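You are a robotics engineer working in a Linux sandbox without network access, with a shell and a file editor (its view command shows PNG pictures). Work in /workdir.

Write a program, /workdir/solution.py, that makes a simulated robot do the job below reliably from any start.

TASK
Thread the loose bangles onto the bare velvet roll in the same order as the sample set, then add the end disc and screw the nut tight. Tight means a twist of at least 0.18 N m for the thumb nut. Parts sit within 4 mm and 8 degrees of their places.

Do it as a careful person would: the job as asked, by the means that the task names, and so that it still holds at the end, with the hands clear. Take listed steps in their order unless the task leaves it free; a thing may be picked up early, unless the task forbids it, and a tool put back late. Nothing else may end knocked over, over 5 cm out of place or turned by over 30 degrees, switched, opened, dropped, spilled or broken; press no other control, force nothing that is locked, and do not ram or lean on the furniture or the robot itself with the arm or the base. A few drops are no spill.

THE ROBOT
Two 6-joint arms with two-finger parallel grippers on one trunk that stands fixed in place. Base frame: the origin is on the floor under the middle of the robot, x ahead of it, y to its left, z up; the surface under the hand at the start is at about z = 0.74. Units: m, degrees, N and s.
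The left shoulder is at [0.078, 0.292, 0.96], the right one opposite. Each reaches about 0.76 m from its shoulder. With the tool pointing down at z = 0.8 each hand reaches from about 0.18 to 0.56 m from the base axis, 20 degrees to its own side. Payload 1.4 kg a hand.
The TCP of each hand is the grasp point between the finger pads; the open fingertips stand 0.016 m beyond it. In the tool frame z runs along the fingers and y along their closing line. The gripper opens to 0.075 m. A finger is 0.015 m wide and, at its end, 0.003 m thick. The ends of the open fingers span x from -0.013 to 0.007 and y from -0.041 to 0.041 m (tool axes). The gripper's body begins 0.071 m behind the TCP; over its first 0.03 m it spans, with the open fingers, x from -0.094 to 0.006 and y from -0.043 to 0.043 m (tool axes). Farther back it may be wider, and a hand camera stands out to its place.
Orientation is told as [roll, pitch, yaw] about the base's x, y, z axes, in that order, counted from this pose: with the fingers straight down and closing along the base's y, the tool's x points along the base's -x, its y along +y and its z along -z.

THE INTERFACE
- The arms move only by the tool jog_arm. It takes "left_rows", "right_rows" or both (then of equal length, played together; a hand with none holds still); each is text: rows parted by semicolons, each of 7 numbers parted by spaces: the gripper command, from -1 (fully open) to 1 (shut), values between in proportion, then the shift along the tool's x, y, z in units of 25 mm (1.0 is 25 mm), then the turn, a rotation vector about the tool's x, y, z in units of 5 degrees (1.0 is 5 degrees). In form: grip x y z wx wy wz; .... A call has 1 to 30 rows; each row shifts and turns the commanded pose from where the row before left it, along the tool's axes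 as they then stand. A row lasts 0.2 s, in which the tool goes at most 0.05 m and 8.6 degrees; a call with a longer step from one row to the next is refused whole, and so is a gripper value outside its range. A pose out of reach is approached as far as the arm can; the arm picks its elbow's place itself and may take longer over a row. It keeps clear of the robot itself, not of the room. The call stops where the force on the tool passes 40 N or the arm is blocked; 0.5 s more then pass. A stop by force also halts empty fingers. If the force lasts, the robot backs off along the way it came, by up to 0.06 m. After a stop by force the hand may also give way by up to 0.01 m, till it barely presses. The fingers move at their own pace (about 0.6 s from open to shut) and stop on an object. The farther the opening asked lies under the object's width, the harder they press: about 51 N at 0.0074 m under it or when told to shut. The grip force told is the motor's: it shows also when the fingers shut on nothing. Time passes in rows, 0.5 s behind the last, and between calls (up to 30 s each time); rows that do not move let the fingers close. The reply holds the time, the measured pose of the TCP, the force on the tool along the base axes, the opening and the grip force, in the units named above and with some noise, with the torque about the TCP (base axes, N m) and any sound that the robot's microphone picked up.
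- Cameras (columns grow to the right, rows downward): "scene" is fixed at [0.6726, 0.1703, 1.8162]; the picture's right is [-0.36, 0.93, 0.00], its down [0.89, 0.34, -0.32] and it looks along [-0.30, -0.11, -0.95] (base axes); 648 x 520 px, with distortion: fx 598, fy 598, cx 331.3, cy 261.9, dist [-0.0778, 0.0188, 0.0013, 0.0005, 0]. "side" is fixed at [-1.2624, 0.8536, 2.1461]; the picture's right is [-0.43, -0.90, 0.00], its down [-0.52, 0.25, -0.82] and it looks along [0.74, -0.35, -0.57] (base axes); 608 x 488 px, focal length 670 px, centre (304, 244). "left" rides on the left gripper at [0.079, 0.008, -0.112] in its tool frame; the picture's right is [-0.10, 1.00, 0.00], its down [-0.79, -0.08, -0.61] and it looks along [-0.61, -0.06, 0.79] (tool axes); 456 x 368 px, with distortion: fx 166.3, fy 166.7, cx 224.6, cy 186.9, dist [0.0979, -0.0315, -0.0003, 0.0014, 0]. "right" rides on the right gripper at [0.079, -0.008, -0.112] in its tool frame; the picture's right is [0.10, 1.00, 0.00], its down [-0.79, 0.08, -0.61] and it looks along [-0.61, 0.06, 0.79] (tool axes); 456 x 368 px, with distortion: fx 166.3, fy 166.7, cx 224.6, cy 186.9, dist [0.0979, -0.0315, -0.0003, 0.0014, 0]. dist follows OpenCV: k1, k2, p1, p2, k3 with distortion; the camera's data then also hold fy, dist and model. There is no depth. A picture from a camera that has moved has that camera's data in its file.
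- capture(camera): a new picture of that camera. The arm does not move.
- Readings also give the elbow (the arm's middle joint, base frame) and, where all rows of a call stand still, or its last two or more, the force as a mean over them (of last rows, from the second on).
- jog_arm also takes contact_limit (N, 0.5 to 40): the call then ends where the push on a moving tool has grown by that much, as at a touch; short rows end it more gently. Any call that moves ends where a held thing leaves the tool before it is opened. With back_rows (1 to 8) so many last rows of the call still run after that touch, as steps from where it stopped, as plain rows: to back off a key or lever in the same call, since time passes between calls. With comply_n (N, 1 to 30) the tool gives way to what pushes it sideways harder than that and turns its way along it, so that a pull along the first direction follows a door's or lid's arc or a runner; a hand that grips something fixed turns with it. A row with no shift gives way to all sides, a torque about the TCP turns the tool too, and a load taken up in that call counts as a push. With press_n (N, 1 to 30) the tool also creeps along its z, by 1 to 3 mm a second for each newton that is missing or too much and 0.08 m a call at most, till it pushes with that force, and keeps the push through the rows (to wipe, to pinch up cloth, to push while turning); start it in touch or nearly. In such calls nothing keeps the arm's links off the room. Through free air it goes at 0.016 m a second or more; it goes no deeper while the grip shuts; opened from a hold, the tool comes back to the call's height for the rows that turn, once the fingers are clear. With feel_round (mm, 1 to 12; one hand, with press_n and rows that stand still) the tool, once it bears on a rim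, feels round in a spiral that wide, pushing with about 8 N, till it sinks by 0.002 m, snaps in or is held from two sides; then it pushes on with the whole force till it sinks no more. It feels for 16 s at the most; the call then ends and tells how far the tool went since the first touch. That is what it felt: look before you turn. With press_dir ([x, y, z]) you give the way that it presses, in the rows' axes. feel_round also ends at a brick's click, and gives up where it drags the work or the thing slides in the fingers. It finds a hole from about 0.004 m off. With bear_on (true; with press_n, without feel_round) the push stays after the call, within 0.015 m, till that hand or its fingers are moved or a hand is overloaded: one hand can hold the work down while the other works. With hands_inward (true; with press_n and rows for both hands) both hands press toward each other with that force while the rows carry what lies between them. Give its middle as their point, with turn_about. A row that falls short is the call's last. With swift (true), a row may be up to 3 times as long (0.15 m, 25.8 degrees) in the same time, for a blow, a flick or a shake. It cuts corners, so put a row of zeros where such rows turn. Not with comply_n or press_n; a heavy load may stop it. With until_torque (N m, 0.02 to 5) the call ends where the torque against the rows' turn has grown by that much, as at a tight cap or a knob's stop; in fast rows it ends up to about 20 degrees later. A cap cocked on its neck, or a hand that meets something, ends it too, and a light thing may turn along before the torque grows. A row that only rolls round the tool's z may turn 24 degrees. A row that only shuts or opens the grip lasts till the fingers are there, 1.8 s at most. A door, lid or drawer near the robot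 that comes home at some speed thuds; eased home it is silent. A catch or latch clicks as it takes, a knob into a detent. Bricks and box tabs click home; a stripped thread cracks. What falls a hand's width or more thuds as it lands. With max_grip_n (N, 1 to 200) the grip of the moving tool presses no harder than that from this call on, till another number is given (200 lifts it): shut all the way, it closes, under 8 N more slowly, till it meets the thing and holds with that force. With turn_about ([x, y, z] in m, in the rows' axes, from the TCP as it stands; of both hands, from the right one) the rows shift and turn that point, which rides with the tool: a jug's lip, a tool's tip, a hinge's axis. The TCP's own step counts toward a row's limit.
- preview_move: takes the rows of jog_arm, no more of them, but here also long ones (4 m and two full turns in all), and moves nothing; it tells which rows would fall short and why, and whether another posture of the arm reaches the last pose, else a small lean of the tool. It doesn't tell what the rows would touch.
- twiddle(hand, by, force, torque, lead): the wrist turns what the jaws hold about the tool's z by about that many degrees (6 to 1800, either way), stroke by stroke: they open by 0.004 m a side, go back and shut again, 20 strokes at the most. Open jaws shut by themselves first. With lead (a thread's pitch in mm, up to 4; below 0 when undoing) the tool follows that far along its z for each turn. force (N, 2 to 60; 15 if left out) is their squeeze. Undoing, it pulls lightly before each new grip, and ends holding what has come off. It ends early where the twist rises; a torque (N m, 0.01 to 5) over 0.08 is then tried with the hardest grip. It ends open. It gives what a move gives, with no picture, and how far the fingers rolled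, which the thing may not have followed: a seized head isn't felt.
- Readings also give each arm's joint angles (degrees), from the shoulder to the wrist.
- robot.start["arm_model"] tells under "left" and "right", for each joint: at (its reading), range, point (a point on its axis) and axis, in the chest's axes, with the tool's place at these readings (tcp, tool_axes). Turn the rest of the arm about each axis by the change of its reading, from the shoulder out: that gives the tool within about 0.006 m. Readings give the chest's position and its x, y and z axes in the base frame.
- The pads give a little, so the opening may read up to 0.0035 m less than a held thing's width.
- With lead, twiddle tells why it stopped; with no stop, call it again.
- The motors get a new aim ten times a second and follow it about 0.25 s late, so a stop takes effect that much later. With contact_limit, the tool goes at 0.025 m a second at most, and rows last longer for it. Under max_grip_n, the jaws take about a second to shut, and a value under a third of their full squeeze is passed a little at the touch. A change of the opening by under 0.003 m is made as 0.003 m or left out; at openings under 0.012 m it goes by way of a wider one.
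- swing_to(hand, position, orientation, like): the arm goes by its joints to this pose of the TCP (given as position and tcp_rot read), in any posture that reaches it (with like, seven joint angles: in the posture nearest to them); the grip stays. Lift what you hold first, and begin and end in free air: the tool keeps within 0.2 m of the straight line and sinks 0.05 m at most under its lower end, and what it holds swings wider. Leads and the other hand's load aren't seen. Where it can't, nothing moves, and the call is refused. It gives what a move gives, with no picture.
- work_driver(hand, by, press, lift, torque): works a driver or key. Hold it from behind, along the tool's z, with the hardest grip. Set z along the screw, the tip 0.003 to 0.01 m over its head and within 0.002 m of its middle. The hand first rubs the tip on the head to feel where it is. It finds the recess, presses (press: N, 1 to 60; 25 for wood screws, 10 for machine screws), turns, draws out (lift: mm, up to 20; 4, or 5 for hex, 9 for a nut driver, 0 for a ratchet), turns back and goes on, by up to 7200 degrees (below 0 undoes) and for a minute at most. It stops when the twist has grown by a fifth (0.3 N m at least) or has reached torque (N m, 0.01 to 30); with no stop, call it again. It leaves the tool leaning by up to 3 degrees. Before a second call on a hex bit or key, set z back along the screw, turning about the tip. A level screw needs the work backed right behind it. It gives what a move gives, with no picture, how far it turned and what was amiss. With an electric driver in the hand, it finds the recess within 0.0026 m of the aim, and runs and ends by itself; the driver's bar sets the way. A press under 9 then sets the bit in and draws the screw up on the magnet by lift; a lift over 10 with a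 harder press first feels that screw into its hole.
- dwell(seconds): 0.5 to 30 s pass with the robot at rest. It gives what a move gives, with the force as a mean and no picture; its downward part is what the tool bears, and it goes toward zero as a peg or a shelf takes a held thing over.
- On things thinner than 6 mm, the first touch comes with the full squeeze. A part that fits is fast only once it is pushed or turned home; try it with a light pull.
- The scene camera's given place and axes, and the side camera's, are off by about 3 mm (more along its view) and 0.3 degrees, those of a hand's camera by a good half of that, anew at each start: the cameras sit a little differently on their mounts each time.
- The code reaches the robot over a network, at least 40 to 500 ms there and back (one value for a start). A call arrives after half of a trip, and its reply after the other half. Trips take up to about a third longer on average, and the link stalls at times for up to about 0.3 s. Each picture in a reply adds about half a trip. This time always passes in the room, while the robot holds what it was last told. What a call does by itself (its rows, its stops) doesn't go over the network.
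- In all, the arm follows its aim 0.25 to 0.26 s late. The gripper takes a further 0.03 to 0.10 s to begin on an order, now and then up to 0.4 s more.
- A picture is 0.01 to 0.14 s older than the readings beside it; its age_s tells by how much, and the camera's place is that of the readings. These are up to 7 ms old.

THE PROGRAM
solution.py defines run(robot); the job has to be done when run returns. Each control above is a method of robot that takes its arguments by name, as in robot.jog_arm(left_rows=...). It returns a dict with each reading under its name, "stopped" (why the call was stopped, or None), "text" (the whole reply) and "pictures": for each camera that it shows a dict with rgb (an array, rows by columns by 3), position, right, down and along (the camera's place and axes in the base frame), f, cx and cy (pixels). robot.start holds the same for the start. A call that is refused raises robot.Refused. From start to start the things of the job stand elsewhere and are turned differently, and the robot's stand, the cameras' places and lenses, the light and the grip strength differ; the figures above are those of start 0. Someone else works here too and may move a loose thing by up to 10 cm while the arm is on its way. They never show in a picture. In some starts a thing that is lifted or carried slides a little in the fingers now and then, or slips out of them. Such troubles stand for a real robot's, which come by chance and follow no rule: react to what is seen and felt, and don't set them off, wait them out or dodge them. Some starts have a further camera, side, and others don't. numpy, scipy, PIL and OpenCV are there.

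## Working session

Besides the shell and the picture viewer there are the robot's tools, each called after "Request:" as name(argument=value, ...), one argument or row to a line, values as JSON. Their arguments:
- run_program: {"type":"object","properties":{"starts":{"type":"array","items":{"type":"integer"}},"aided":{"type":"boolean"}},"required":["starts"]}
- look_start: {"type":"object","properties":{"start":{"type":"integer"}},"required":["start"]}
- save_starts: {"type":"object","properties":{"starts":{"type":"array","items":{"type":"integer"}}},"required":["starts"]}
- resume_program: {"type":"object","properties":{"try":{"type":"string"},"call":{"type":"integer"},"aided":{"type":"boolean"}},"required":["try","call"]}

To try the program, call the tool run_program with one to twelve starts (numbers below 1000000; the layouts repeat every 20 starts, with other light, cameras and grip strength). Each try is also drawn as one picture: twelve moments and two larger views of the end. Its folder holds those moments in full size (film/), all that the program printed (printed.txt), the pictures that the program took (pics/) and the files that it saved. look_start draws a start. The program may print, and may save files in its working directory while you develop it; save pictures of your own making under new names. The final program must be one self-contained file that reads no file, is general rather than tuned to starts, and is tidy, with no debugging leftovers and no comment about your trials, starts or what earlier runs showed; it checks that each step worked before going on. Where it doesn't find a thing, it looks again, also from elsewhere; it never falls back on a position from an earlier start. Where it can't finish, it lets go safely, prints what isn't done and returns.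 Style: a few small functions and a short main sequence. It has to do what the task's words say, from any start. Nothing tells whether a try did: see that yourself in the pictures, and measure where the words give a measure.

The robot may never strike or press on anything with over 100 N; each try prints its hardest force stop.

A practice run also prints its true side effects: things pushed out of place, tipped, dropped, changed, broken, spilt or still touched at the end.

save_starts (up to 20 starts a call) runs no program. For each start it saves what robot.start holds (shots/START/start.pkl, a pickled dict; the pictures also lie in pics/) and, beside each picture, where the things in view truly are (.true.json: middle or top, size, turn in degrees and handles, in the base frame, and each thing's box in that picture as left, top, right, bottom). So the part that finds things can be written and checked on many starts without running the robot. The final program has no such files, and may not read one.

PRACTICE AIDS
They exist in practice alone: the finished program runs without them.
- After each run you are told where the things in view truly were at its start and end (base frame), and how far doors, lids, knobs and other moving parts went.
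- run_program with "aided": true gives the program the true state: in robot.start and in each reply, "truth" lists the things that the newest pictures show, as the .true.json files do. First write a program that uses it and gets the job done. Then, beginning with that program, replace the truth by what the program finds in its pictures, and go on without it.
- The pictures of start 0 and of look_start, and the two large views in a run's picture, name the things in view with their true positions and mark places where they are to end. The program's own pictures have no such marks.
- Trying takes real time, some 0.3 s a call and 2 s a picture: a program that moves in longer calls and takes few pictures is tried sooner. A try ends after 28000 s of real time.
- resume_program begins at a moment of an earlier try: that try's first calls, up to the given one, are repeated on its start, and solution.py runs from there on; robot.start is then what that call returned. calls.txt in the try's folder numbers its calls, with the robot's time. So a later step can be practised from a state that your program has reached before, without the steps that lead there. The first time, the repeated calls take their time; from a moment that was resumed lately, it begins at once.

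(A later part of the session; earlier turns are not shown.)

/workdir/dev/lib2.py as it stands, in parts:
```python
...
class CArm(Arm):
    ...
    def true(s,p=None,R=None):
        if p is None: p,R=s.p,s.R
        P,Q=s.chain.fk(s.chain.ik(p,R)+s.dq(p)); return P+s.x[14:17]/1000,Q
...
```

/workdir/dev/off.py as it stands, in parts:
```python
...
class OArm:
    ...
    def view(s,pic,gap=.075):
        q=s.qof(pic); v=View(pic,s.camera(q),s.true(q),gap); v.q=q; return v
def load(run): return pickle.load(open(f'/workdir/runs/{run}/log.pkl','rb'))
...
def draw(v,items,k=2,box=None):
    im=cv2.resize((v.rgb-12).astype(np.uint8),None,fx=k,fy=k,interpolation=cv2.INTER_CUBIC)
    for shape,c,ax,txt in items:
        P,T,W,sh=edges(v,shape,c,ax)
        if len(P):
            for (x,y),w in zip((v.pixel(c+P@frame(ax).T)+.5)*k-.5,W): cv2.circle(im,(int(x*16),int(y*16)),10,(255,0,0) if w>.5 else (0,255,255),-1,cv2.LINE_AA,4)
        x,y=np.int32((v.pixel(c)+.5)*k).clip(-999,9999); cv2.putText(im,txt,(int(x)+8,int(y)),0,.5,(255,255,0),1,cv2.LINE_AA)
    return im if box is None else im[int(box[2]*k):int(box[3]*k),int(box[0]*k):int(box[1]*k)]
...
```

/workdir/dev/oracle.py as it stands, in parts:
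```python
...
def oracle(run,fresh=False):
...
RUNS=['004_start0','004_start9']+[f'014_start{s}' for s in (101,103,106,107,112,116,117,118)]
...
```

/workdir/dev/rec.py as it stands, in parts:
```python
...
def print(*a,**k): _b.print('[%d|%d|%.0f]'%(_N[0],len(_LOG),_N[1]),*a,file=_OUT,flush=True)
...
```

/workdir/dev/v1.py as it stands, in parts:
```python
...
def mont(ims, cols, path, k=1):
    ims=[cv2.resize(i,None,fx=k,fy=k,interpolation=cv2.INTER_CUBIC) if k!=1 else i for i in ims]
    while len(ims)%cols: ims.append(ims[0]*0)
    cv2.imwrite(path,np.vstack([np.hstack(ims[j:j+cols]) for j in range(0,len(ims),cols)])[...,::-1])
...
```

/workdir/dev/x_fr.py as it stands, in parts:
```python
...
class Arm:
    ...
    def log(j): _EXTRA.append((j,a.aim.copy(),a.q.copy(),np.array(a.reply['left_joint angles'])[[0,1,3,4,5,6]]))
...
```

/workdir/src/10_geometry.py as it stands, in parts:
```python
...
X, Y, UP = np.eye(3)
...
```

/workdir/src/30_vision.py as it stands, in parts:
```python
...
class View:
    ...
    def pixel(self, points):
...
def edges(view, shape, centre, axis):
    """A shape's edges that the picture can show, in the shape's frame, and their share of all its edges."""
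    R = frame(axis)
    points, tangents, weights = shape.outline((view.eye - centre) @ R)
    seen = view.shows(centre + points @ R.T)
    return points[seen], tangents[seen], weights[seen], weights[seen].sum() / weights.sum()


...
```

```bash
cd /workdir && cat dev/lib2.py; ls shots/0 shots/0/pics; python3 -c "
import json;d=json.load(open('shots/0/pics/000_scene.true.json'));print(json.dumps(d)[:2500])"
```

```text
import numpy as np
from scipy.spatial.transform import Rotation as Rot
UP=np.array([0.,0.,1.])
def unit(v): return v/np.linalg.norm(v,axis=-1,keepdims=True)
def turn(axis,deg): return Rot.from_rotvec(np.asarray(axis,float)*np.radians(deg)).as_matrix()
class Chain:
    def __init__(s,model,chest):
        use=[i for i,a in enumerate(model['axis']) if any(a)]; s.use=use
        s.at=np.array(model['at'])[use]; s.lo,s.hi=np.array(model['range'])[use].T
        s.point=np.array(model['point'])[use]+chest; s.axis=unit(np.array(model['axis'])[use])
        s.tcp=np.array(model['tcp'])+chest; s.R=Rot.from_matrix(np.array(model['tool_axes']).T).as_matrix()
        P,A=s.point,s.axis
        wrist=P[5]+A[5]*((P[4]-P[5])@A[5])
        s.wrist=s.R.T@(wrist-s.tcp)
        s.out=np.linalg.norm((P[1]-P[0])[:2]); s.upper,s.fore,s.neck=(np.linalg.norm(v) for v in(P[2]-P[1],P[3]-P[2],wrist-P[3]))
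        out=np.cross(A[1],UP)
        s.sign=np.array([A[0][2],1,1,1,np.sign(A[4]@out),np.sign(A[5]@s.R[:,2])])
        s.zero=0; s.zero=s.at-s.ik(s.tcp,s.R)
    def fk(s,q):
        p,R=s.tcp,s.R
        for i in range(5,-1,-1):
            T=turn(s.axis[i],q[i]-s.at[i]); p=s.point[i]+T@(p-s.point[i]); R=T@R
        return p,R
    def ik(s,p,R):
        w=p+R@s.wrist-s.point[0]
        az=np.arctan2(w[...,1],w[...,0]); o=np.stack([np.cos(az),np.sin(az),0*az],-1); n=np.cross(UP,o)
        t=R[...,2]; side=np.arcsin((t*n).sum(-1)); lean=np.arctan2((t*o).sum(-1),-t[...,2])
        r=np.hypot(w[...,0],w[...,1])-s.out-s.neck*np.sin(lean); z=w[...,2]+s.point[0,2]-s.point[1,2]+s.neck*np.cos(lean)
        d=np.hypot(r,z)
        with np.errstate(invalid='ignore'):
            up=np.arctan2(z,r)+np.arccos((d*d+s.upper**2-s.fore**2)/(2*d*s.upper))
            bend=np.arccos((d*d-s.upper**2-s.fore**2)/(2*s.upper*s.fore))
        a5=o*np.cos(lean)[...,None]+UP*np.sin(lean)[...,None]
        roll=np.arctan2((a5*R[...,1]).sum(-1),-(a5*R[...,0]).sum(-1))
        return s.zero+s.sign*np.degrees(np.stack([az,-up,bend,up-bend-lean,side,roll],-1))
    def margin(s,p,R):
        q=s.ik(p,R); return np.nan_to_num(np.minimum(q-s.lo,s.hi-q).min(-1),nan=-99)
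import pickle, cv2
R0=np.diag([-1.,1.,-1.])
def rpy(r,p,y): return Rot.from_euler('xyz',[r,p,y],degrees=True).as_matrix()@R0
LOG=[]; OUT=open('out.txt','w')
np.set_printoptions(precision=4,suppress=True,linewidth=220)
def say(*a): print(*a,file=OUT,flush=True)
class Arm:
    def __init__(s,robot,side):
        s.robot=robot; s.side=side; s.grip=-1; s.read(robot.start); s.cp=s.p.copy(); s.cR=s.R.copy()
        s.chain=Chain(robot.start['arm_model'][side],np.array(robot.start['chest position'])); s.sg=1 if side=='left' else -1
    def read(s,r):
        s.r=r; s.p=np.array(r[s.side+'_position']); s.R=rpy(*r[s.side+'_tcp_rot']); s.q=np.array(r[s.side+'_joint angles'])
        s.f=np.array(r[s.side+'_force']); s.gap=r[s.side+'_finger_gap']; s.tq=np.array(r[s.side+'_torque'])
    def follow(s,poses,**k):
        rows=[]; p0,R0_=s.cp,s.cR
        for p,R in poses:
            rows.append([s.grip,*(R0_.T@(p-p0)/0.025),*(Rot.from_matrix(R0_.T@R).as_rotvec(degrees=True)/5)]); p0,R0_=p,R
        for i in range(0,len(rows),30):
            txt=';'.join(' '.join('%.4f'%v for v in r) for r in rows[i:i+30])
            r=s.robot.jog_arm(**{s.side+'_rows':txt},**k); s.read(r)
            if r['stopped']:
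                say('STOP',r['stopped']); s.cp=s.p.copy(); s.cR=s.R.copy(); return r
        s.cp,s.cR=poses[-1]; return r
    def move(s,p,R=None,step=0.03,deg=6,**k):
        p=np.array(p,float); R=s.cR if R is None else R
        w=Rot.from_matrix(s.cR.T@R).as_rotvec(); d=p-s.cp
        n=int(max(1,np.ceil(np.linalg.norm(d)/step),np.ceil(np.degrees(np.linalg.norm(w))/deg)))
        poses=[(s.cp+d*i/n,s.cR@Rot.from_rotvec(w*i/n).as_matrix()) for i in range(1,n+1)]
        assert min(s.chain.margin(*x) for x in poses)>1, ('unreachable',p)
        return s.follow(poses,**k)
    def swing(s,p,R):
        q0,q1=s.chain.ik(s.cp,s.cR),s.chain.ik(np.array(p,float),R); assert s.chain.margin(np.array(p,float),R)>1,('unreachable',p)
        n=int(max(2,np.ceil(np.abs(q1-q0).sum()/7)))
        return s.follow([s.chain.fk(q0+(q1-q0)*i/n) for i in range(1,n+1)])
    def az(s,p): d=np.array(p)-s.chain.point[0]; return np.degrees(np.arctan2(d[1],d[0]))
    def easy(s,p,yaw=None,lean0=0):
        yaw=s.az(p) if yaw is None else yaw
        for lean in range(lean0,80,2):
            R=rpy(0,-lean,yaw)
            if s.chain.margin(np.array(p,float),R)>6: return R
    def hop(s,p,R,z=1.0):
        for x in (s.cp,p):
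            v=np.array([x[0],x[1],max(z,x[2])]); yaw=np.degrees(np.arctan2(*( (-(s.cR if x is s.cp else R)[0,1]),(s.cR if x is s.cp else R)[1,1])))
            if x[2]<z: s.swing(v,s.easy(v,yaw))
        s.swing(p,R)
    def park(s):
        v=[0.2,s.sg*0.52,1.0]; s.hop(np.array(v),s.easy(v,s.sg*30))
    def look(s,tag=''):
        r=s.robot.capture(camera=s.side); pic=r['pictures'][s.side]
        LOG.append(dict(tag=tag,side=s.side,pic=pic,p=s.p,R=s.R,q=s.q,cp=s.cp,cR=s.cR,gap=s.gap,truth=r.get('truth'),f=s.f)); return pic
    def show(s,tag=''):
        say(tag,s.r['time_s'],'p',s.p,'err',np.round((s.p-s.cp)*1000,1),'rerr',np.round(Rot.from_matrix(s.R@s.cR.T).as_rotvec(degrees=True),1),'f',s.f,'tq',s.tq,'gap',s.gap,s.r[s.side+'_finger_force'],s.r['stopped'])
def things(truth):
    T={}
    for t in truth: T.setdefault(t['name'],[]).append(t)
    return T
def scene(robot,cam='scene'):
    r=robot.capture(camera=cam); LOG.append(dict(tag=cam,side=cam,pic=r['pictures'][cam],truth=r.get('truth')))
def save(robot):
    pickle.dump(dict(log=LOG,start=robot.start),open('log.pkl','wb'))
CAL0={'left':[-0.21, -0.48, 1.01, -4.76, -1.29, 0.51, -1.29, -1.06, 0.11, -0.05, 0.2, 0.18, 0.43, -0.01, -14.99, 2.3, 3.96],
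'right':[-0.46, 0.14, 0.27, 1.83, -1.8, -3.87, 2.39, -0.24, -6.2, 0.18, -0.02, -0.03, 0.49, -0.13, 10.92, 0.14, -1.07]}
class CArm(Arm):
    def __init__(s,robot,side,cal=CAL0):
        s.x=np.array(cal[side]); super().__init__(robot,side)
    def dq(s,p):
        d=s.x[:6].copy(); k=(np.hypot(*(p-s.chain.point[0])[:2])-.35)/.15; d[1:3]+=s.x[12:14]*k; return d
    def true(s,p=None,R=None):
        if p is None: p,R=s.p,s.R
        P,Q=s.chain.fk(s.chain.ik(p,R)+s.dq(p)); return P+s.x[14:17]/1000,Q
    def nom(s,p,R):
        p=np.array(p,float)-s.x[14:17]/1000; return s.chain.fk(s.chain.ik(p,R)-s.dq(p))
    def tmove(s,p,R,**k): return s.move(*s.nom(p,R),**k)
    def thop(s,p,R,z=.99): return s.hop(*s.nom(p,R),z)
    def settle(s,p,R,n=4,gain=1,verbose=False):
        goal=s.chain.ik(*s.nom(p,R))
        for k in range(n):
            err=goal-s.chain.ik(s.p,s.R); P,Q=s.true()
            if verbose: say('  settle',k,((P-p)*1000).round(1),err.round(2),(s.chain.ik(s.cp,s.cR)-s.chain.ik(s.p,s.R)).round(2))
            if np.linalg.norm(P-p)<.0004: break
            s.follow([s.chain.fk(s.chain.ik(s.cp,s.cR)+gain*err)])
    def jaw(s,gap,**k):
        s.grip=1-2*gap/.075; return s.follow([(s.cp,s.cR)],**k)
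    def tshow(s,tag):
        P,Q=s.true(); extra=[l for l in s.r['text'].split('\n') if not l.startswith(('left_','right_','chest','time_s','left joints','right joints'))]
        say(tag,s.r['time_s'],'P',P,'lag',((s.cp-s.p)*1000).round(1),'f',s.f,s.r.get(s.side+'_mean force'),'tq',s.tq,'gap',s.gap,s.r[s.side+'_finger_force'],extra)
def tr(r,*names):
    for t in r['truth']:
        if any(n in t['name'] for n in names): say('     truth',t['name'],t['centre'],t['yaw'],t['tilt'],t['foot_top_z'],{k:v for k,v in t.items() if k not in('name','centre','yaw','tilt','foot_top_z','size','box')})
def step(a,p,R,gain=1,n=None,**k):
    q0=a.chain.ik(a.cp,a.cR); d=gain*(a.chain.ik(*a.nom(p,R))-a.chain.ik(a.p,a.R)); n=n or int(np.abs(d).max()//2)+1
    r=a.follow([a.chain.fk(q0+d*i/n) for i in range(1,n+1)],**k); say('   step err',((a.true()[0]-p)*1000).round(1),'f',a.f); return r
def find(r,name,near):
    return min([t for t in r['truth'] if t['name']==name],key=lambda t:np.linalg.norm(np.array(t['centre'])-near))
def pick(a,robot,name,c,R,gap,lift,**k):
    p=np.array([c[0],c[1],.751+lift+.016])-R[:,2]*[1,1,0]*.012
    a.thop(p+[0,0,.04],R)
    for z in(.025,.012,.004,0): step(a,p+[0,0,z],R)
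    a.jaw(gap,**k); a.follow([(a.cp,a.cR)]*3); a.tshow('shut'); a.look('shut')
    a.tmove(p+[0,0,.04],R); a.tshow('up'); r=robot.capture(camera=a.side); a.look('up')
    P,Q=a.true(); off=Q.T@(np.array(find(r,name,P)['centre'])-P); say('in hand',off); return off
def st(a,name):
    t=find(a.r,name,a.true()[0]); b=find(a.r,'bare bangle roll',0); say('     truth',t['centre'],t['yaw'],t['tilt'],'roll',b['centre'],b['yaw'],b['tilt'])

MODEL0={'left': {'at': [23.95, 4.1, 0.0, 91.52, 85.26, 89.67, 23.79], 'range': [[-148.0, 173.0], [-88.0, 118.0], [0.0, 0.0], [2.0, 175.0], [-88.0, 88.0], [2.0, 178.0], [-118.0, 118.0]], 'point': [[0.06, 0.3, -0.0409], [0.0783, 0.2919, 0.0], [0.0783, 0.2919, 0.0], [0.0955, 0.2842, 0.2633], [0.3238, 0.1828, 0.299], [0.3588, 0.1673, 0.2244], [0.3221, 0.1834, 0.1897]], 'axis': [[0.0, 0.0, -1.0], [0.4059, 0.9139, 0.0], [0.0, 0.0, 0.0], [0.4059, 0.9139, 0.0], [0.4059, 0.9139, 0.0], [0.9138, -0.4058, -0.0155], [0.0165, -0.0011, 0.9999]], 'slides': [False, False, False, False, False, False, False], 'tcp': [0.276, 0.1836, 0.0595], 'tool_axes': [[-0.9999, 0.0026, 0.0165], [0.0026, 1.0, 0.001], [-0.0165, 0.0011, -0.9999]]}, 'right': {'at': [41.39, 12.1, 0.0, 82.15, 85.43, 89.5, 41.23], 'range': [[-148.0, 173.0], [-88.0, 118.0], [0.0, 0.0], [2.0, 175.0], [-88.0, 88.0], [2.0, 178.0], [-118.0, 118.0]], 'point': [[0.06, -0.3, -0.0409], [0.075, -0.2868, 0.0], [0.075, -0.2868, 0.0], [0.1165, -0.2502, 0.2581], [0.3032, -0.0857, 0.2998], [0.3331, -0.0593, 0.226], [0.3034, -0.0851, 0.1905]], 'axis': [[0.0, 0.0, 1.0], [-0.6611, 0.7503, 0.0], [0.0, 0.0, 0.0], [-0.6611, 0.7503, 0.0], [-0.6611, 0.7503, 0.0], [-0.7503, -0.6611, -0.0056], [-0.0016, 0.0103, -0.9999]], 'slides': [False, False, False, False, False, False, False], 'tcp': [0.2592, -0.0838, 0.0596], 'tool_axes':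 [[-1.0, -0.0027, 0.0016], [-0.0027, 0.9999, 0.0103], [-0.0016, 0.0103, -0.9999]]}}
def resumed(robot):
    robot.start.setdefault('arm_model',MODEL0)
def spin(a,c,deg,dz=0,rate=5,**k):
    n=int(np.ceil(abs(deg)/rate)); p,R=a.true(a.cp,a.cR)
    return a.follow([a.nom(c+turn(UP,deg*i/n)@(p-c)+UP*dz*i/n,turn(UP,deg*i/n)@R) for i in range(1,n+1)],**k)
shots/0:
pics
start.pkl

shots/0/pics:
000_left.json
000_left.png
000_left.true.json
000_right.json
000_right.png
000_right.true.json
000_scene.json
000_scene.png
000_scene.true.json
000_side.json
000_side.png
000_side.true.json
{"time_s": 0.0, "things": [{"name": "bare bangle roll", "centre": [0.375, 0.025, 0.841], "size": [0.11, 0.11, 0.18], "yaw": -90.0, "tilt": 0, "foot_top_z": [0.751, 0.931], "box": [281, 235, 342, 306]}, {"name": "gold chain bangle", "centre": [0.238, -0.109, 0.756], "size": [0.063, 0.063, 0.01], "yaw": -123.0, "tilt": 0, "foot_top_z": [0.751, 0.76], "box": [257, 177, 289, 206]}, {"name": "teal silk bangle", "centre": [0.321, 0.429, 0.746], "size": [0.063, 0.063, 0.012], "yaw": 128.0, "tilt": 0, "foot_top_z": [0.74, 0.752], "box": [511, 310, 545, 345]}, {"name": "pearl bangle", "centre": [0.352, -0.334, 0.753], "size": [0.063, 0.063, 0.01], "yaw": -178.0, "tilt": 15, "foot_top_z": [0.74, 0.766], "box": [129, 189, 160, 219]}, {"name": "blue silk bangle", "centre": [0.268, 0.146, 0.757], "size": [0.063, 0.063, 0.012], "yaw": -173.0, "tilt": 0, "foot_top_z": [0.751, 0.763], "box": [375, 231, 410, 264]}, {"name": "green silk bangle", "centre": [0.345, -0.18, 0.756], "size": [0.063, 0.063, 0.01], "yaw": -90.0, "tilt": 0, "foot_top_z": [0.751, 0.76], "box": [200, 210, 234, 241]}, {"name": "broad ruby bangle", "centre": [0.498, 0.164, 0.762], "size": [0.063, 0.063, 0.024], "yaw": 31.0, "tilt": 20, "foot_top_z":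 [0.736, 0.787], "box": [341, 346, 378, 384]}, {"name": "green silk bangle", "centre": [0.245, 0.325, 0.756], "size": [0.063, 0.063, 0.01], "yaw": -90.0, "tilt": 0, "foot_top_z": [0.751, 0.76], "box": [470, 253, 503, 286]}, {"name": "blue silk bangle", "centre": [0.395, -0.076, 0.757], "size": [0.063, 0.063, 0.012], "yaw": -2.0, "tilt": 0, "foot_top_z": [0.751, 0.763], "box": [239, 251, 275, 284]}, {"name": "pearl bangle", "centre": [0.361, 0.165, 0.756], "size": [0.063, 0.063, 0.01], "yaw": 161.0, "tilt": 0, "foot_top_z": [0.751, 0.76], "box": [368, 279, 404, 314]}, {"name": "teal silk bangle", "centre": [0.245, -0.275, 0.757], "size": [0.063, 0.063, 0.012], "yaw": -90.0, "tilt": 0, "foot_top_z": [0.751, 0.763], "box": [178, 151, 211, 182]}, {"name": "gold chain bangle", "centre": [0.24, 0.245, 0.756], "size": [0.063, 0.063, 0.01], "yaw": 98.0, "tilt": 0, "foot_top_z": [0.751, 0.76], "box": [430, 236, 464, 269]}, {"name": "end disc", "centre": [0.424, 0.319, 0.756], "size": [0.059, 0.059, 0.01], "yaw": 116.0, "tilt": 0, "foot_top_z": [0.751, 0.761], "box": [439, 341, 473, 374]}, {"name": "thumb nut", "centre": [0.245, 0.025, 0.761], "size": [0.028, 0.028, 0.02], "yaw": -90.0, "tilt": 0, "foot_top_z": [0.751, 0.771], "box": [329, 208, 344, 224]}, {"name": "sa
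```

View /workdir/start0/pics/000_scene.png

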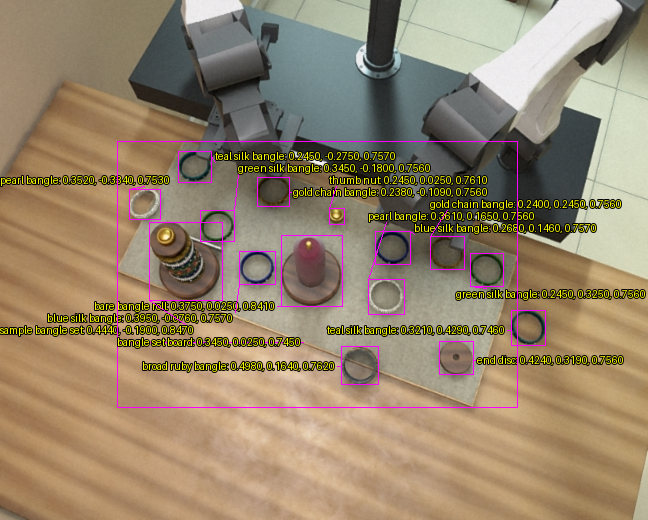

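```bash
cd /workdir && cat dev/v1.py dev/sheet.py; python3 - <<'E'
import pickle
for r in ['006_start0','008_start0','014_start101','004_start0']:
    D=pickle.load(open(f'runs/{r}/log.pkl','rb'))
    print(r,[(i,e['side'],e.get('tag') or e.get('note',{}).get('tag')) for i,e in enumerate(D['log'])])
E
```

```text
import pickle, sys, numpy as np, cv2
def mont(ims, cols, path, k=1):
    ims=[cv2.resize(i,None,fx=k,fy=k,interpolation=cv2.INTER_CUBIC) if k!=1 else i for i in ims]
    while len(ims)%cols: ims.append(ims[0]*0)
    cv2.imwrite(path,np.vstack([np.hstack(ims[j:j+cols]) for j in range(0,len(ims),cols)])[...,::-1])
if __name__=='__main__':
    d=pickle.load(open('runs/003_start7/log.pkl','rb'))['log']
    for i,e in enumerate(d):
        if e['tag'] in('lo','roll'): print(i,e['tag'],e['p'])
    mont([d[i]['pic']['rgb'] for i in (17,22,25,27)],2,'view/a.png',1.6)
from vis import *
import sys
run=sys.argv[1]; L=load(run)['log']; idx=eval(sys.argv[2]); k=float(sys.argv[3]) if len(sys.argv)>3 else 2.5
box=eval(sys.argv[4]) if len(sys.argv)>4 else (150,300,100,220); ims=[]
for i in idx:
    e=L[i]; im=big(e['pic']['rgb'][box[2]:box[3],box[0]:box[1]],k); cv2.putText(im,f"{i} {e['tag']} {e.get('gap','')}",(5,18),0,.55,(255,255,0),2); ims.append(im)
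mont(ims,max(1,int(1550//ims[0].shape[1])),'view/a.png')
006_start0 [(0, 'left', 'pre'), (1, 'left', 'at'), (2, 'left', 'shut'), (3, 'left', 'up'), (4, 'left', 'over'), (5, 'left', 'down'), (6, 'left', 'down'), (7, 'left', 'down'), (8, 'left', 'down'), (9, 'left', 'open'), (10, 'left', 'gone'), (11, 'left', 'pre'), (12, 'left', 'at'), (13, 'left', 'shut'), (14, 'left', 'up'), (15, 'left', 'over'), (16, 'left', 'down'), (17, 'left', 'down'), (18, 'left', 'down'), (19, 'left', 'down'), (20, 'left', 'open'), (21, 'left', 'gone'), (22, 'left', 'pre'), (23, 'left', 'at'), (24, 'left', 'shut'), (25, 'left', 'up')]
008_start0 [(0, 'left', 'shut'), (1, 'left', 'up'), (2, 'left', 'over'), (3, 'left', 'down'), (4, 'left', 'down'), (5, 'left', 'down'), (6, 'left', 'down'), (7, 'left', 'down'), (8, 'left', 'open'), (9, 'left', 'gone'), (10, 'left', 'shut'), (11, 'left', 'up'), (12, 'left', 'over'), (13, 'left', 'down'), (14, 'left', 'down'), (15, 'left', 'down'), (16, 'left', 'down'), (17, 'left', 'open'), (18, 'left', 'gone'), (19, 'left', 'shut'), (20, 'left', 'up'), (21, 'left', 'over'), (22, 'left', 'down'), (23, 'left', 'down'), (24, 'left', 'down'), (25, 'left', 'down'), (26, 'left', 'down'), (27, 'left', 'down'), (28, 'left', 'open'), (29, 'left', 'gone'), (30, 'left', 'shut'), (31, 'left', 'up'), (32, 'left', 'over'), (33, 'left', 'down'), (34, 'left', 'down'), (35, 'left', 'down')]
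014_start101 [(0, 'scene', None), (1, 'left', 'tour'), (2, 'left', 'tour'), (3, 'left', 'tour'), (4, 'left', 'tour'), (5, 'left', 'tour'), (6, 'left', 'tour'), (7, 'left', 'roll'), (8, 'right', 'tour'), (9, 'right', 'tour'), (10, 'right', 'tour'), (11, 'right', 'tour'), (12, 'right', 'tour'), (13, 'right', 'tour'), (14, 'right', 'roll'), (15, 'right', 'sample'), (16, 'right', 'sample')]
004_start0 [(0, 'scene', 'scene'), (1, 'left', 'hi'), (2, 'left', 'hi'), (3, 'left', 'hi'), (4, 'left', 'hi'), (5, 'left', 'hi'), (6, 'left', 'hi'), (7, 'left', 'hi'), (8, 'left', 'hi'), (9, 'left', 'hi'), (10, 'left', 'hi'), (11, 'left', 'hi'), (12, 'left', 'hi'), (13, 'left', 'lo'), (14, 'left', 'lo'), (15, 'left', 'lo'), (16, 'left', 'lo'), (17, 'left', 'lo'), (18, 'left', 'lo'), (19, 'left', 'lo'), (20, 'left', 'lo'), (21, 'left', 'lo'), (22, 'left', 'lo'), (23, 'left', 'roll'), (24, 'left', 'roll'), (25, 'left', 'roll'), (26, 'right', 'hi'), (27, 'right', 'hi'), (28, 'right', 'hi'), (29, 'right', 'hi'), (30, 'right', 'hi'), (31, 'right', 'hi'), (32, 'right', 'hi'), (33, 'right', 'hi'), (34, 'right', 'hi'), (35, 'right', 'hi'), (36, 'right', 'hi'), (37, 'right', 'hi'), (38, 'right', 'lo'), (39, 'right', 'lo'), (40, 'right', 'lo'), (41, 'right', 'lo'), (42, 'right', 'lo'), (43, 'right', 'lo'), (44, 'right', 'lo'), (45, 'right', 'lo'), (46, 'right', 'lo'), (47, 'right', 'lo'), (48, 'right', 'roll'), (49, 'right', 'roll'), (50, 'right', 'roll')]
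```

```bash
cd /workdir && rm -f view/*.png; python3 dev/sheet.py 006_start0 "[0,1,2,3,4,5,6,7,8,9,10,15]" 2.4 "(150,310,100,230)"
```

```text
(no output)
```

View /workdir/view/a.png

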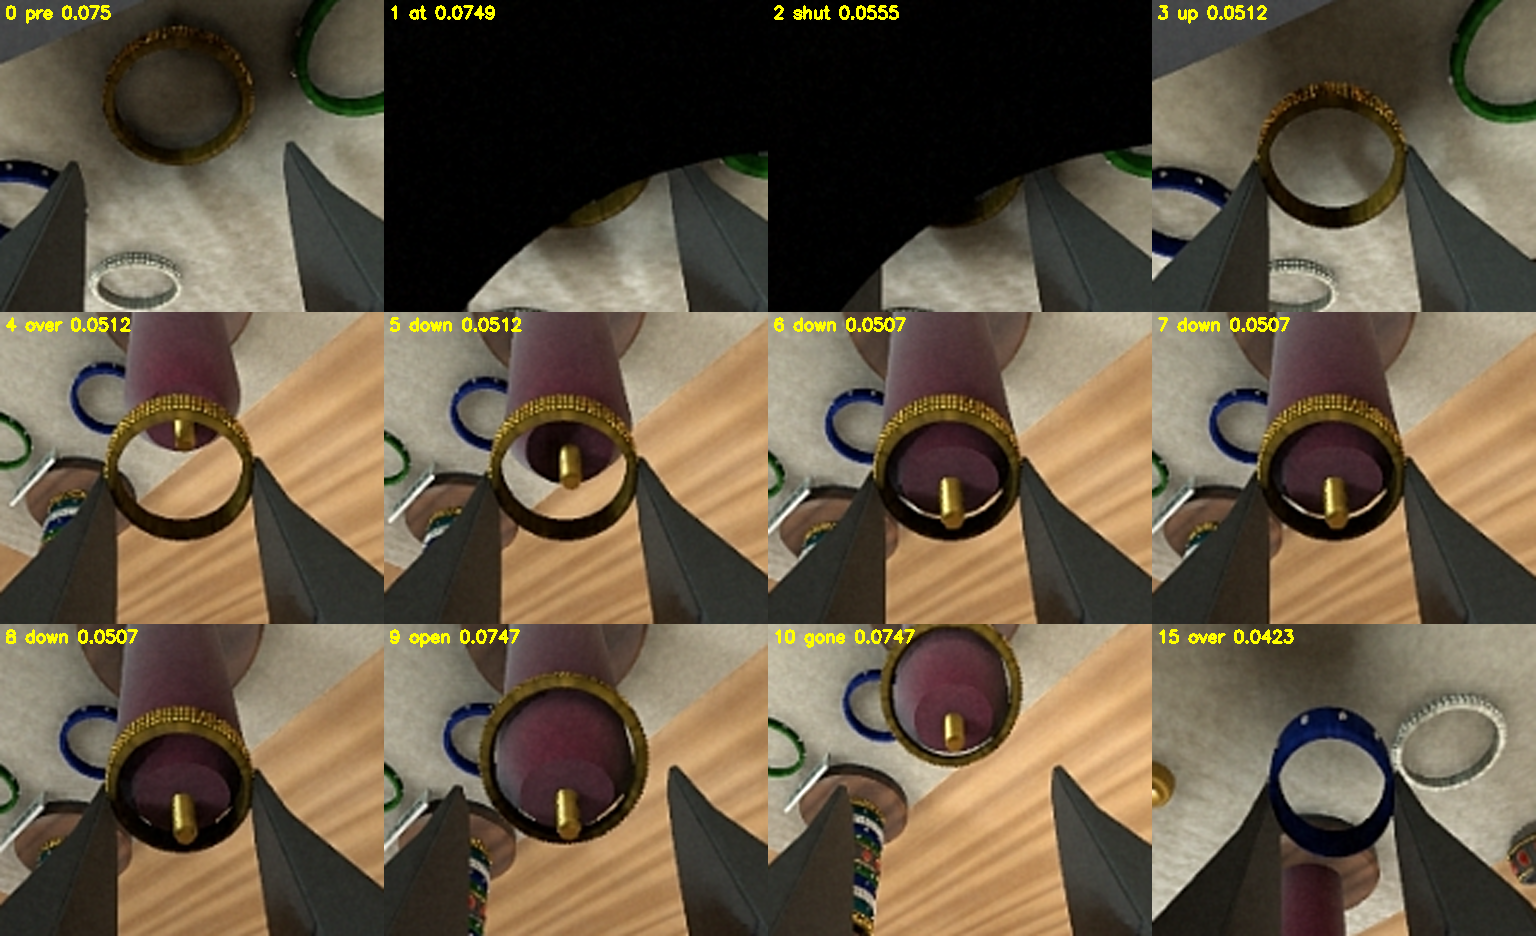

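```bash
cd /workdir && rm -f view/*.png; cat > dev/a3.py <<'E'
from oracle import *
best={k:[] for k in HEIGHT}
for r in RUNS[:2]:
    D,A,T,E=oracle(r)
    for e in E:
        v=A[e['side']].view(e['pic'])
        for k,ct,tl in T:
            if k not in HEIGHT or edges(v,SHAPES[k],ct,UP)[3]<.95: continue
            best[k].append((np.linalg.norm(ct-v.eye),v,ct,tl))
ims=[]
for k in sys.argv[1:]:
    for far,v,ct,tl in sorted(best[k],key=lambda b:b[0])[:3]:
        c,ax,q=fit(v,SHAPES[k],ct,sway=10 if tl else 2); x,y=v.pixel(c); s=int(166*(.045 if k!='nut' else .024)/((c-v.eye)@v.axes[:,2])); x=int(np.clip(x,s,456-s));y=int(np.clip(y,s,368-s))
        for items in([],[(SHAPES[k],c,ax,'')]):
            im=cv2.resize(draw(v,items,6,(x-s,x+s,y-s,y+s)),(260,260),interpolation=cv2.INTER_AREA); cv2.putText(im,'%s %.2f %.1f%% q%.2f'%(k,far,(np.linalg.norm(c-v.eye)/far-1)*100,q),(3,14),0,.5,(255,255,0),1); ims.append(im)
mont(ims,6,'view/a.png')
E
python3 dev/a3.py pearl ruby disc nut
```

```text
(no output)
```

View /workdir/view/a.png

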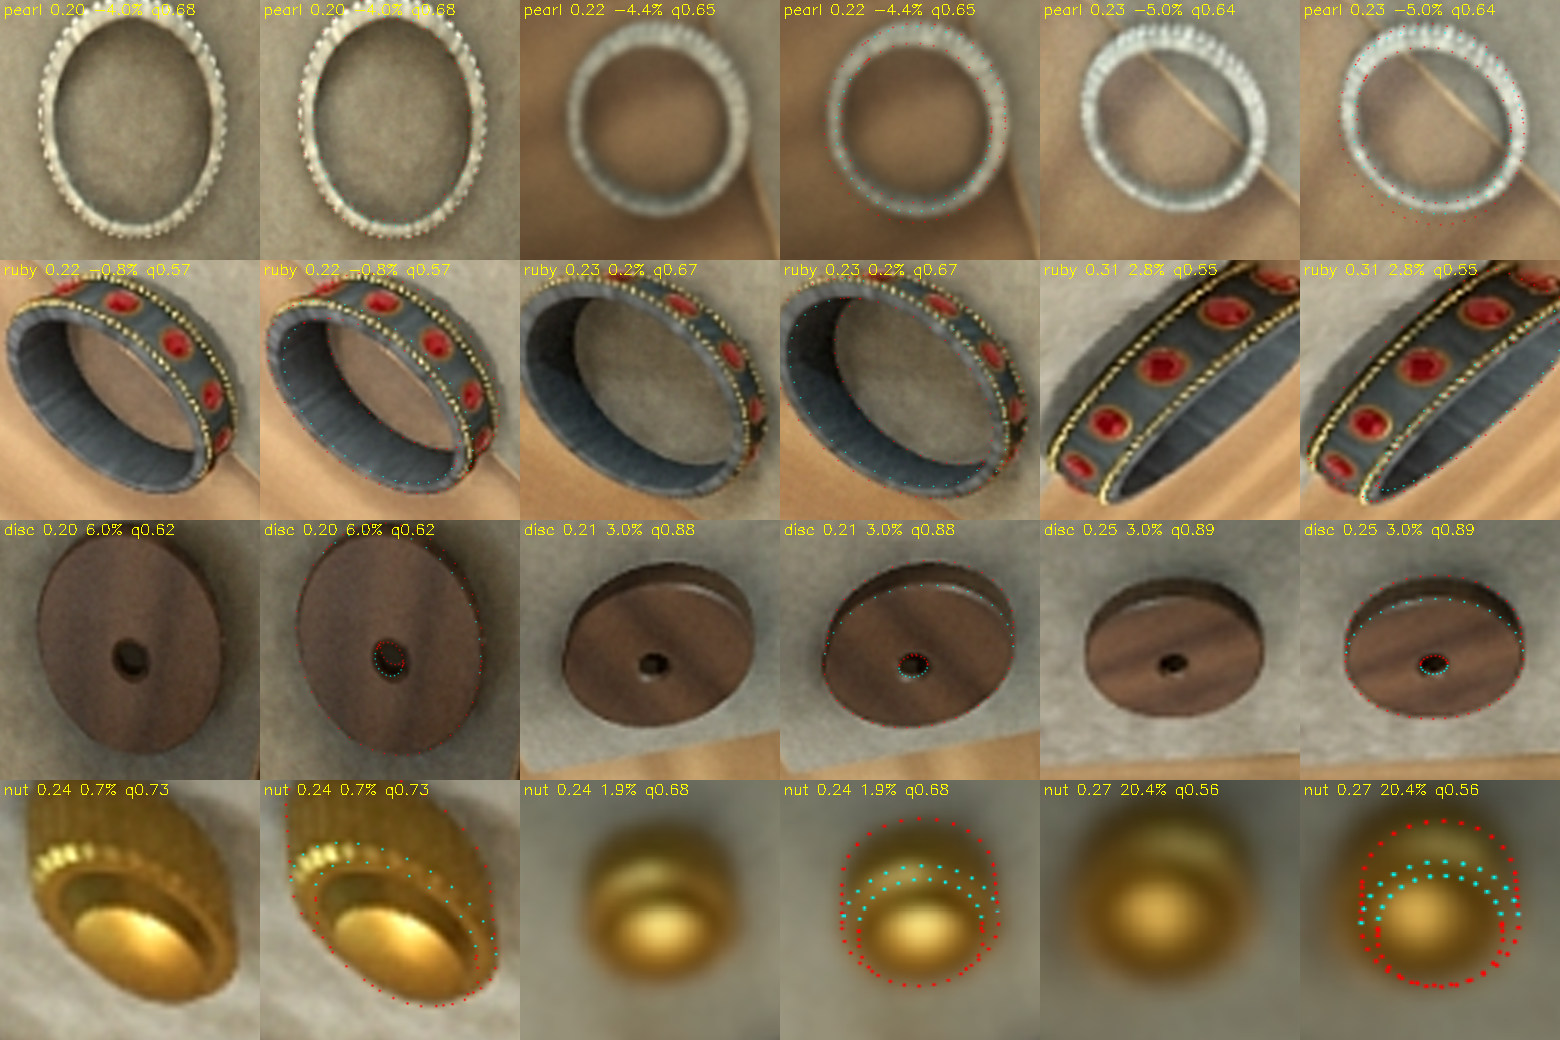

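```bash
cd /workdir && python3 - <<'E'
import json,glob,numpy as np
for s in range(20):
    T={}
    for f in glob.glob(f'shots/{s}/pics/*.true.json')+glob.glob(f'shots/{s+20}/pics/*.true.json')[:0]:
        for t in json.load(open(f))['things']: T[t['name'],tuple(t['centre'])]=t
    T=list(T.values()); g=lambda n:[t for t in T if n in t['name']]
    fm=lambda t:'(%.2f %+.2f z%.3f t%d)'%(*t['centre'][:2],t['foot_top_z'][0],t['tilt'])
    print(s,len(T),'roll',*map(fm,g('bare')),'nut',*map(fm,g('nut')),'disc',*map(fm,g('disc')),'odd:',*[t['name'].replace('broad ','')[:4]+fm(t) for t in T if 'bangle' in t['name'] and t['tilt']>1])
E
```

```text
0 16 roll (0.38 +0.03 z0.751 t0) nut (0.24 +0.03 z0.751 t0) disc (0.42 +0.32 z0.751 t0) odd: pear(0.35 -0.33 z0.740 t15) ruby(0.50 +0.16 z0.736 t20)
1 16 roll (0.40 +0.06 z0.751 t0) nut (0.28 -0.01 z0.751 t0) disc (0.34 +0.42 z0.740 t0) odd: pear(0.34 -0.35 z0.738 t13) ruby(0.51 +0.21 z0.736 t21)
2 16 roll (0.39 +0.03 z0.751 t0) nut (0.33 -0.07 z0.751 t0) disc (0.33 +0.35 z0.737 t12) odd: pear(0.44 -0.40 z0.739 t9)
3 16 roll (0.53 -0.07 z0.751 t0) nut (0.41 -0.03 z0.751 t0) disc (0.58 +0.27 z0.751 t0) odd: teal(0.35 -0.38 z0.739 t18)
4 16 roll (0.38 +0.07 z0.751 t0) nut (0.32 -0.02 z0.751 t0) disc (0.44 +0.47 z0.740 t0) odd: pear(0.41 -0.29 z0.739 t13)
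5 16 roll (0.37 -0.04 z0.751 t0) nut (0.23 +0.02 z0.751 t0) disc (0.40 +0.42 z0.740 t0) odd: ruby(0.49 +0.11 z0.739 t17)
6 16 roll (0.38 -0.06 z0.751 t0) nut (0.24 -0.01 z0.751 t0) disc (0.44 +0.28 z0.751 t0) odd: pear(0.39 -0.39 z0.738 t11) ruby(0.50 +0.15 z0.736 t16)
7 16 roll (0.49 -0.16 z0.751 t0) nut (0.38 -0.14 z0.751 t0) disc (0.55 +0.17 z0.751 t0) odd:
8 16 roll (0.39 +0.13 z0.751 t0) nut (0.24 +0.12 z0.751 t0) disc (0.41 +0.35 z0.751 t0) odd: ruby(0.50 +0.23 z0.737 t16)
9 16 roll (0.42 -0.02 z0.751 t0) nut (0.33 -0.07 z0.751 t0) disc (0.49 +0.28 z0.751 t0) odd: pear(0.40 -0.40 z0.740 t11)
10 16 roll (0.53 -0.07 z0.751 t0) nut (0.42 -0.08 z0.751 t0) disc (0.60 +0.20 z0.751 t0) odd: teal(0.38 -0.43 z0.739 t19)
11 16 roll (0.38 -0.07 z0.751 t0) nut (0.24 -0.03 z0.751 t0) disc (0.33 +0.27 z0.751 t0) odd:
12 16 roll (0.47 +0.08 z0.751 t0) nut (0.36 -0.00 z0.751 t0) disc (0.55 +0.31 z0.751 t0) odd: pear(0.51 -0.33 z0.739 t19) gree(0.34 +0.39 z0.737 t13)
13 16 roll (0.42 -0.09 z0.751 t0) nut (0.32 -0.04 z0.751 t0) disc (0.50 +0.21 z0.751 t0) odd: teal(0.25 -0.42 z0.737 t15)
14 16 roll (0.42 -0.06 z0.751 t0) nut (0.41 -0.17 z0.751 t0) disc (0.49 +0.23 z0.751 t0) odd: blue(0.24 -0.01 z0.738 t20)
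15 16 roll (0.36 -0.08 z0.751 t0) nut (0.27 -0.15 z0.751 t0) disc (0.37 +0.28 z0.740 t0) odd: teal(0.21 -0.48 z0.737 t13)
16 16 roll (0.49 -0.04 z0.751 t0) nut (0.37 +0.04 z0.751 t0) disc (0.54 +0.38 z0.738 t22) odd: pear(0.48 -0.33 z0.735 t20) ruby(0.61 +0.15 z0.739 t15) teal(0.32 -0.32 z0.745 t7)
17 16 roll (0.38 -0.08 z0.751 t0) nut (0.25 -0.05 z0.751 t0) disc (0.45 +0.22 z0.751 t0) odd: pear(0.36 -0.45 z0.738 t12) blue(0.20 +0.02 z0.739 t20) gree(0.26 +0.30 z0.740 t10)
18 16 roll (0.43 +0.08 z0.751 t0) nut (0.32 +0.12 z0.751 t0) disc (0.40 +0.47 z0.740 t0) odd: pear(0.43 -0.29 z0.737 t11) ruby(0.56 +0.07 z0.738 t19) gree(0.49 +0.46 z0.738 t11) teal(0.30 -0.27 z0.737 t19)
19 16 roll (0.40 +0.10 z0.751 t0) nut (0.27 +0.07 z0.751 t0) disc (0.45 +0.38 z0.751 t0) odd: ruby(0.51 +0.26 z0.737 t15) teal(0.21 -0.28 z0.739 t13)
```

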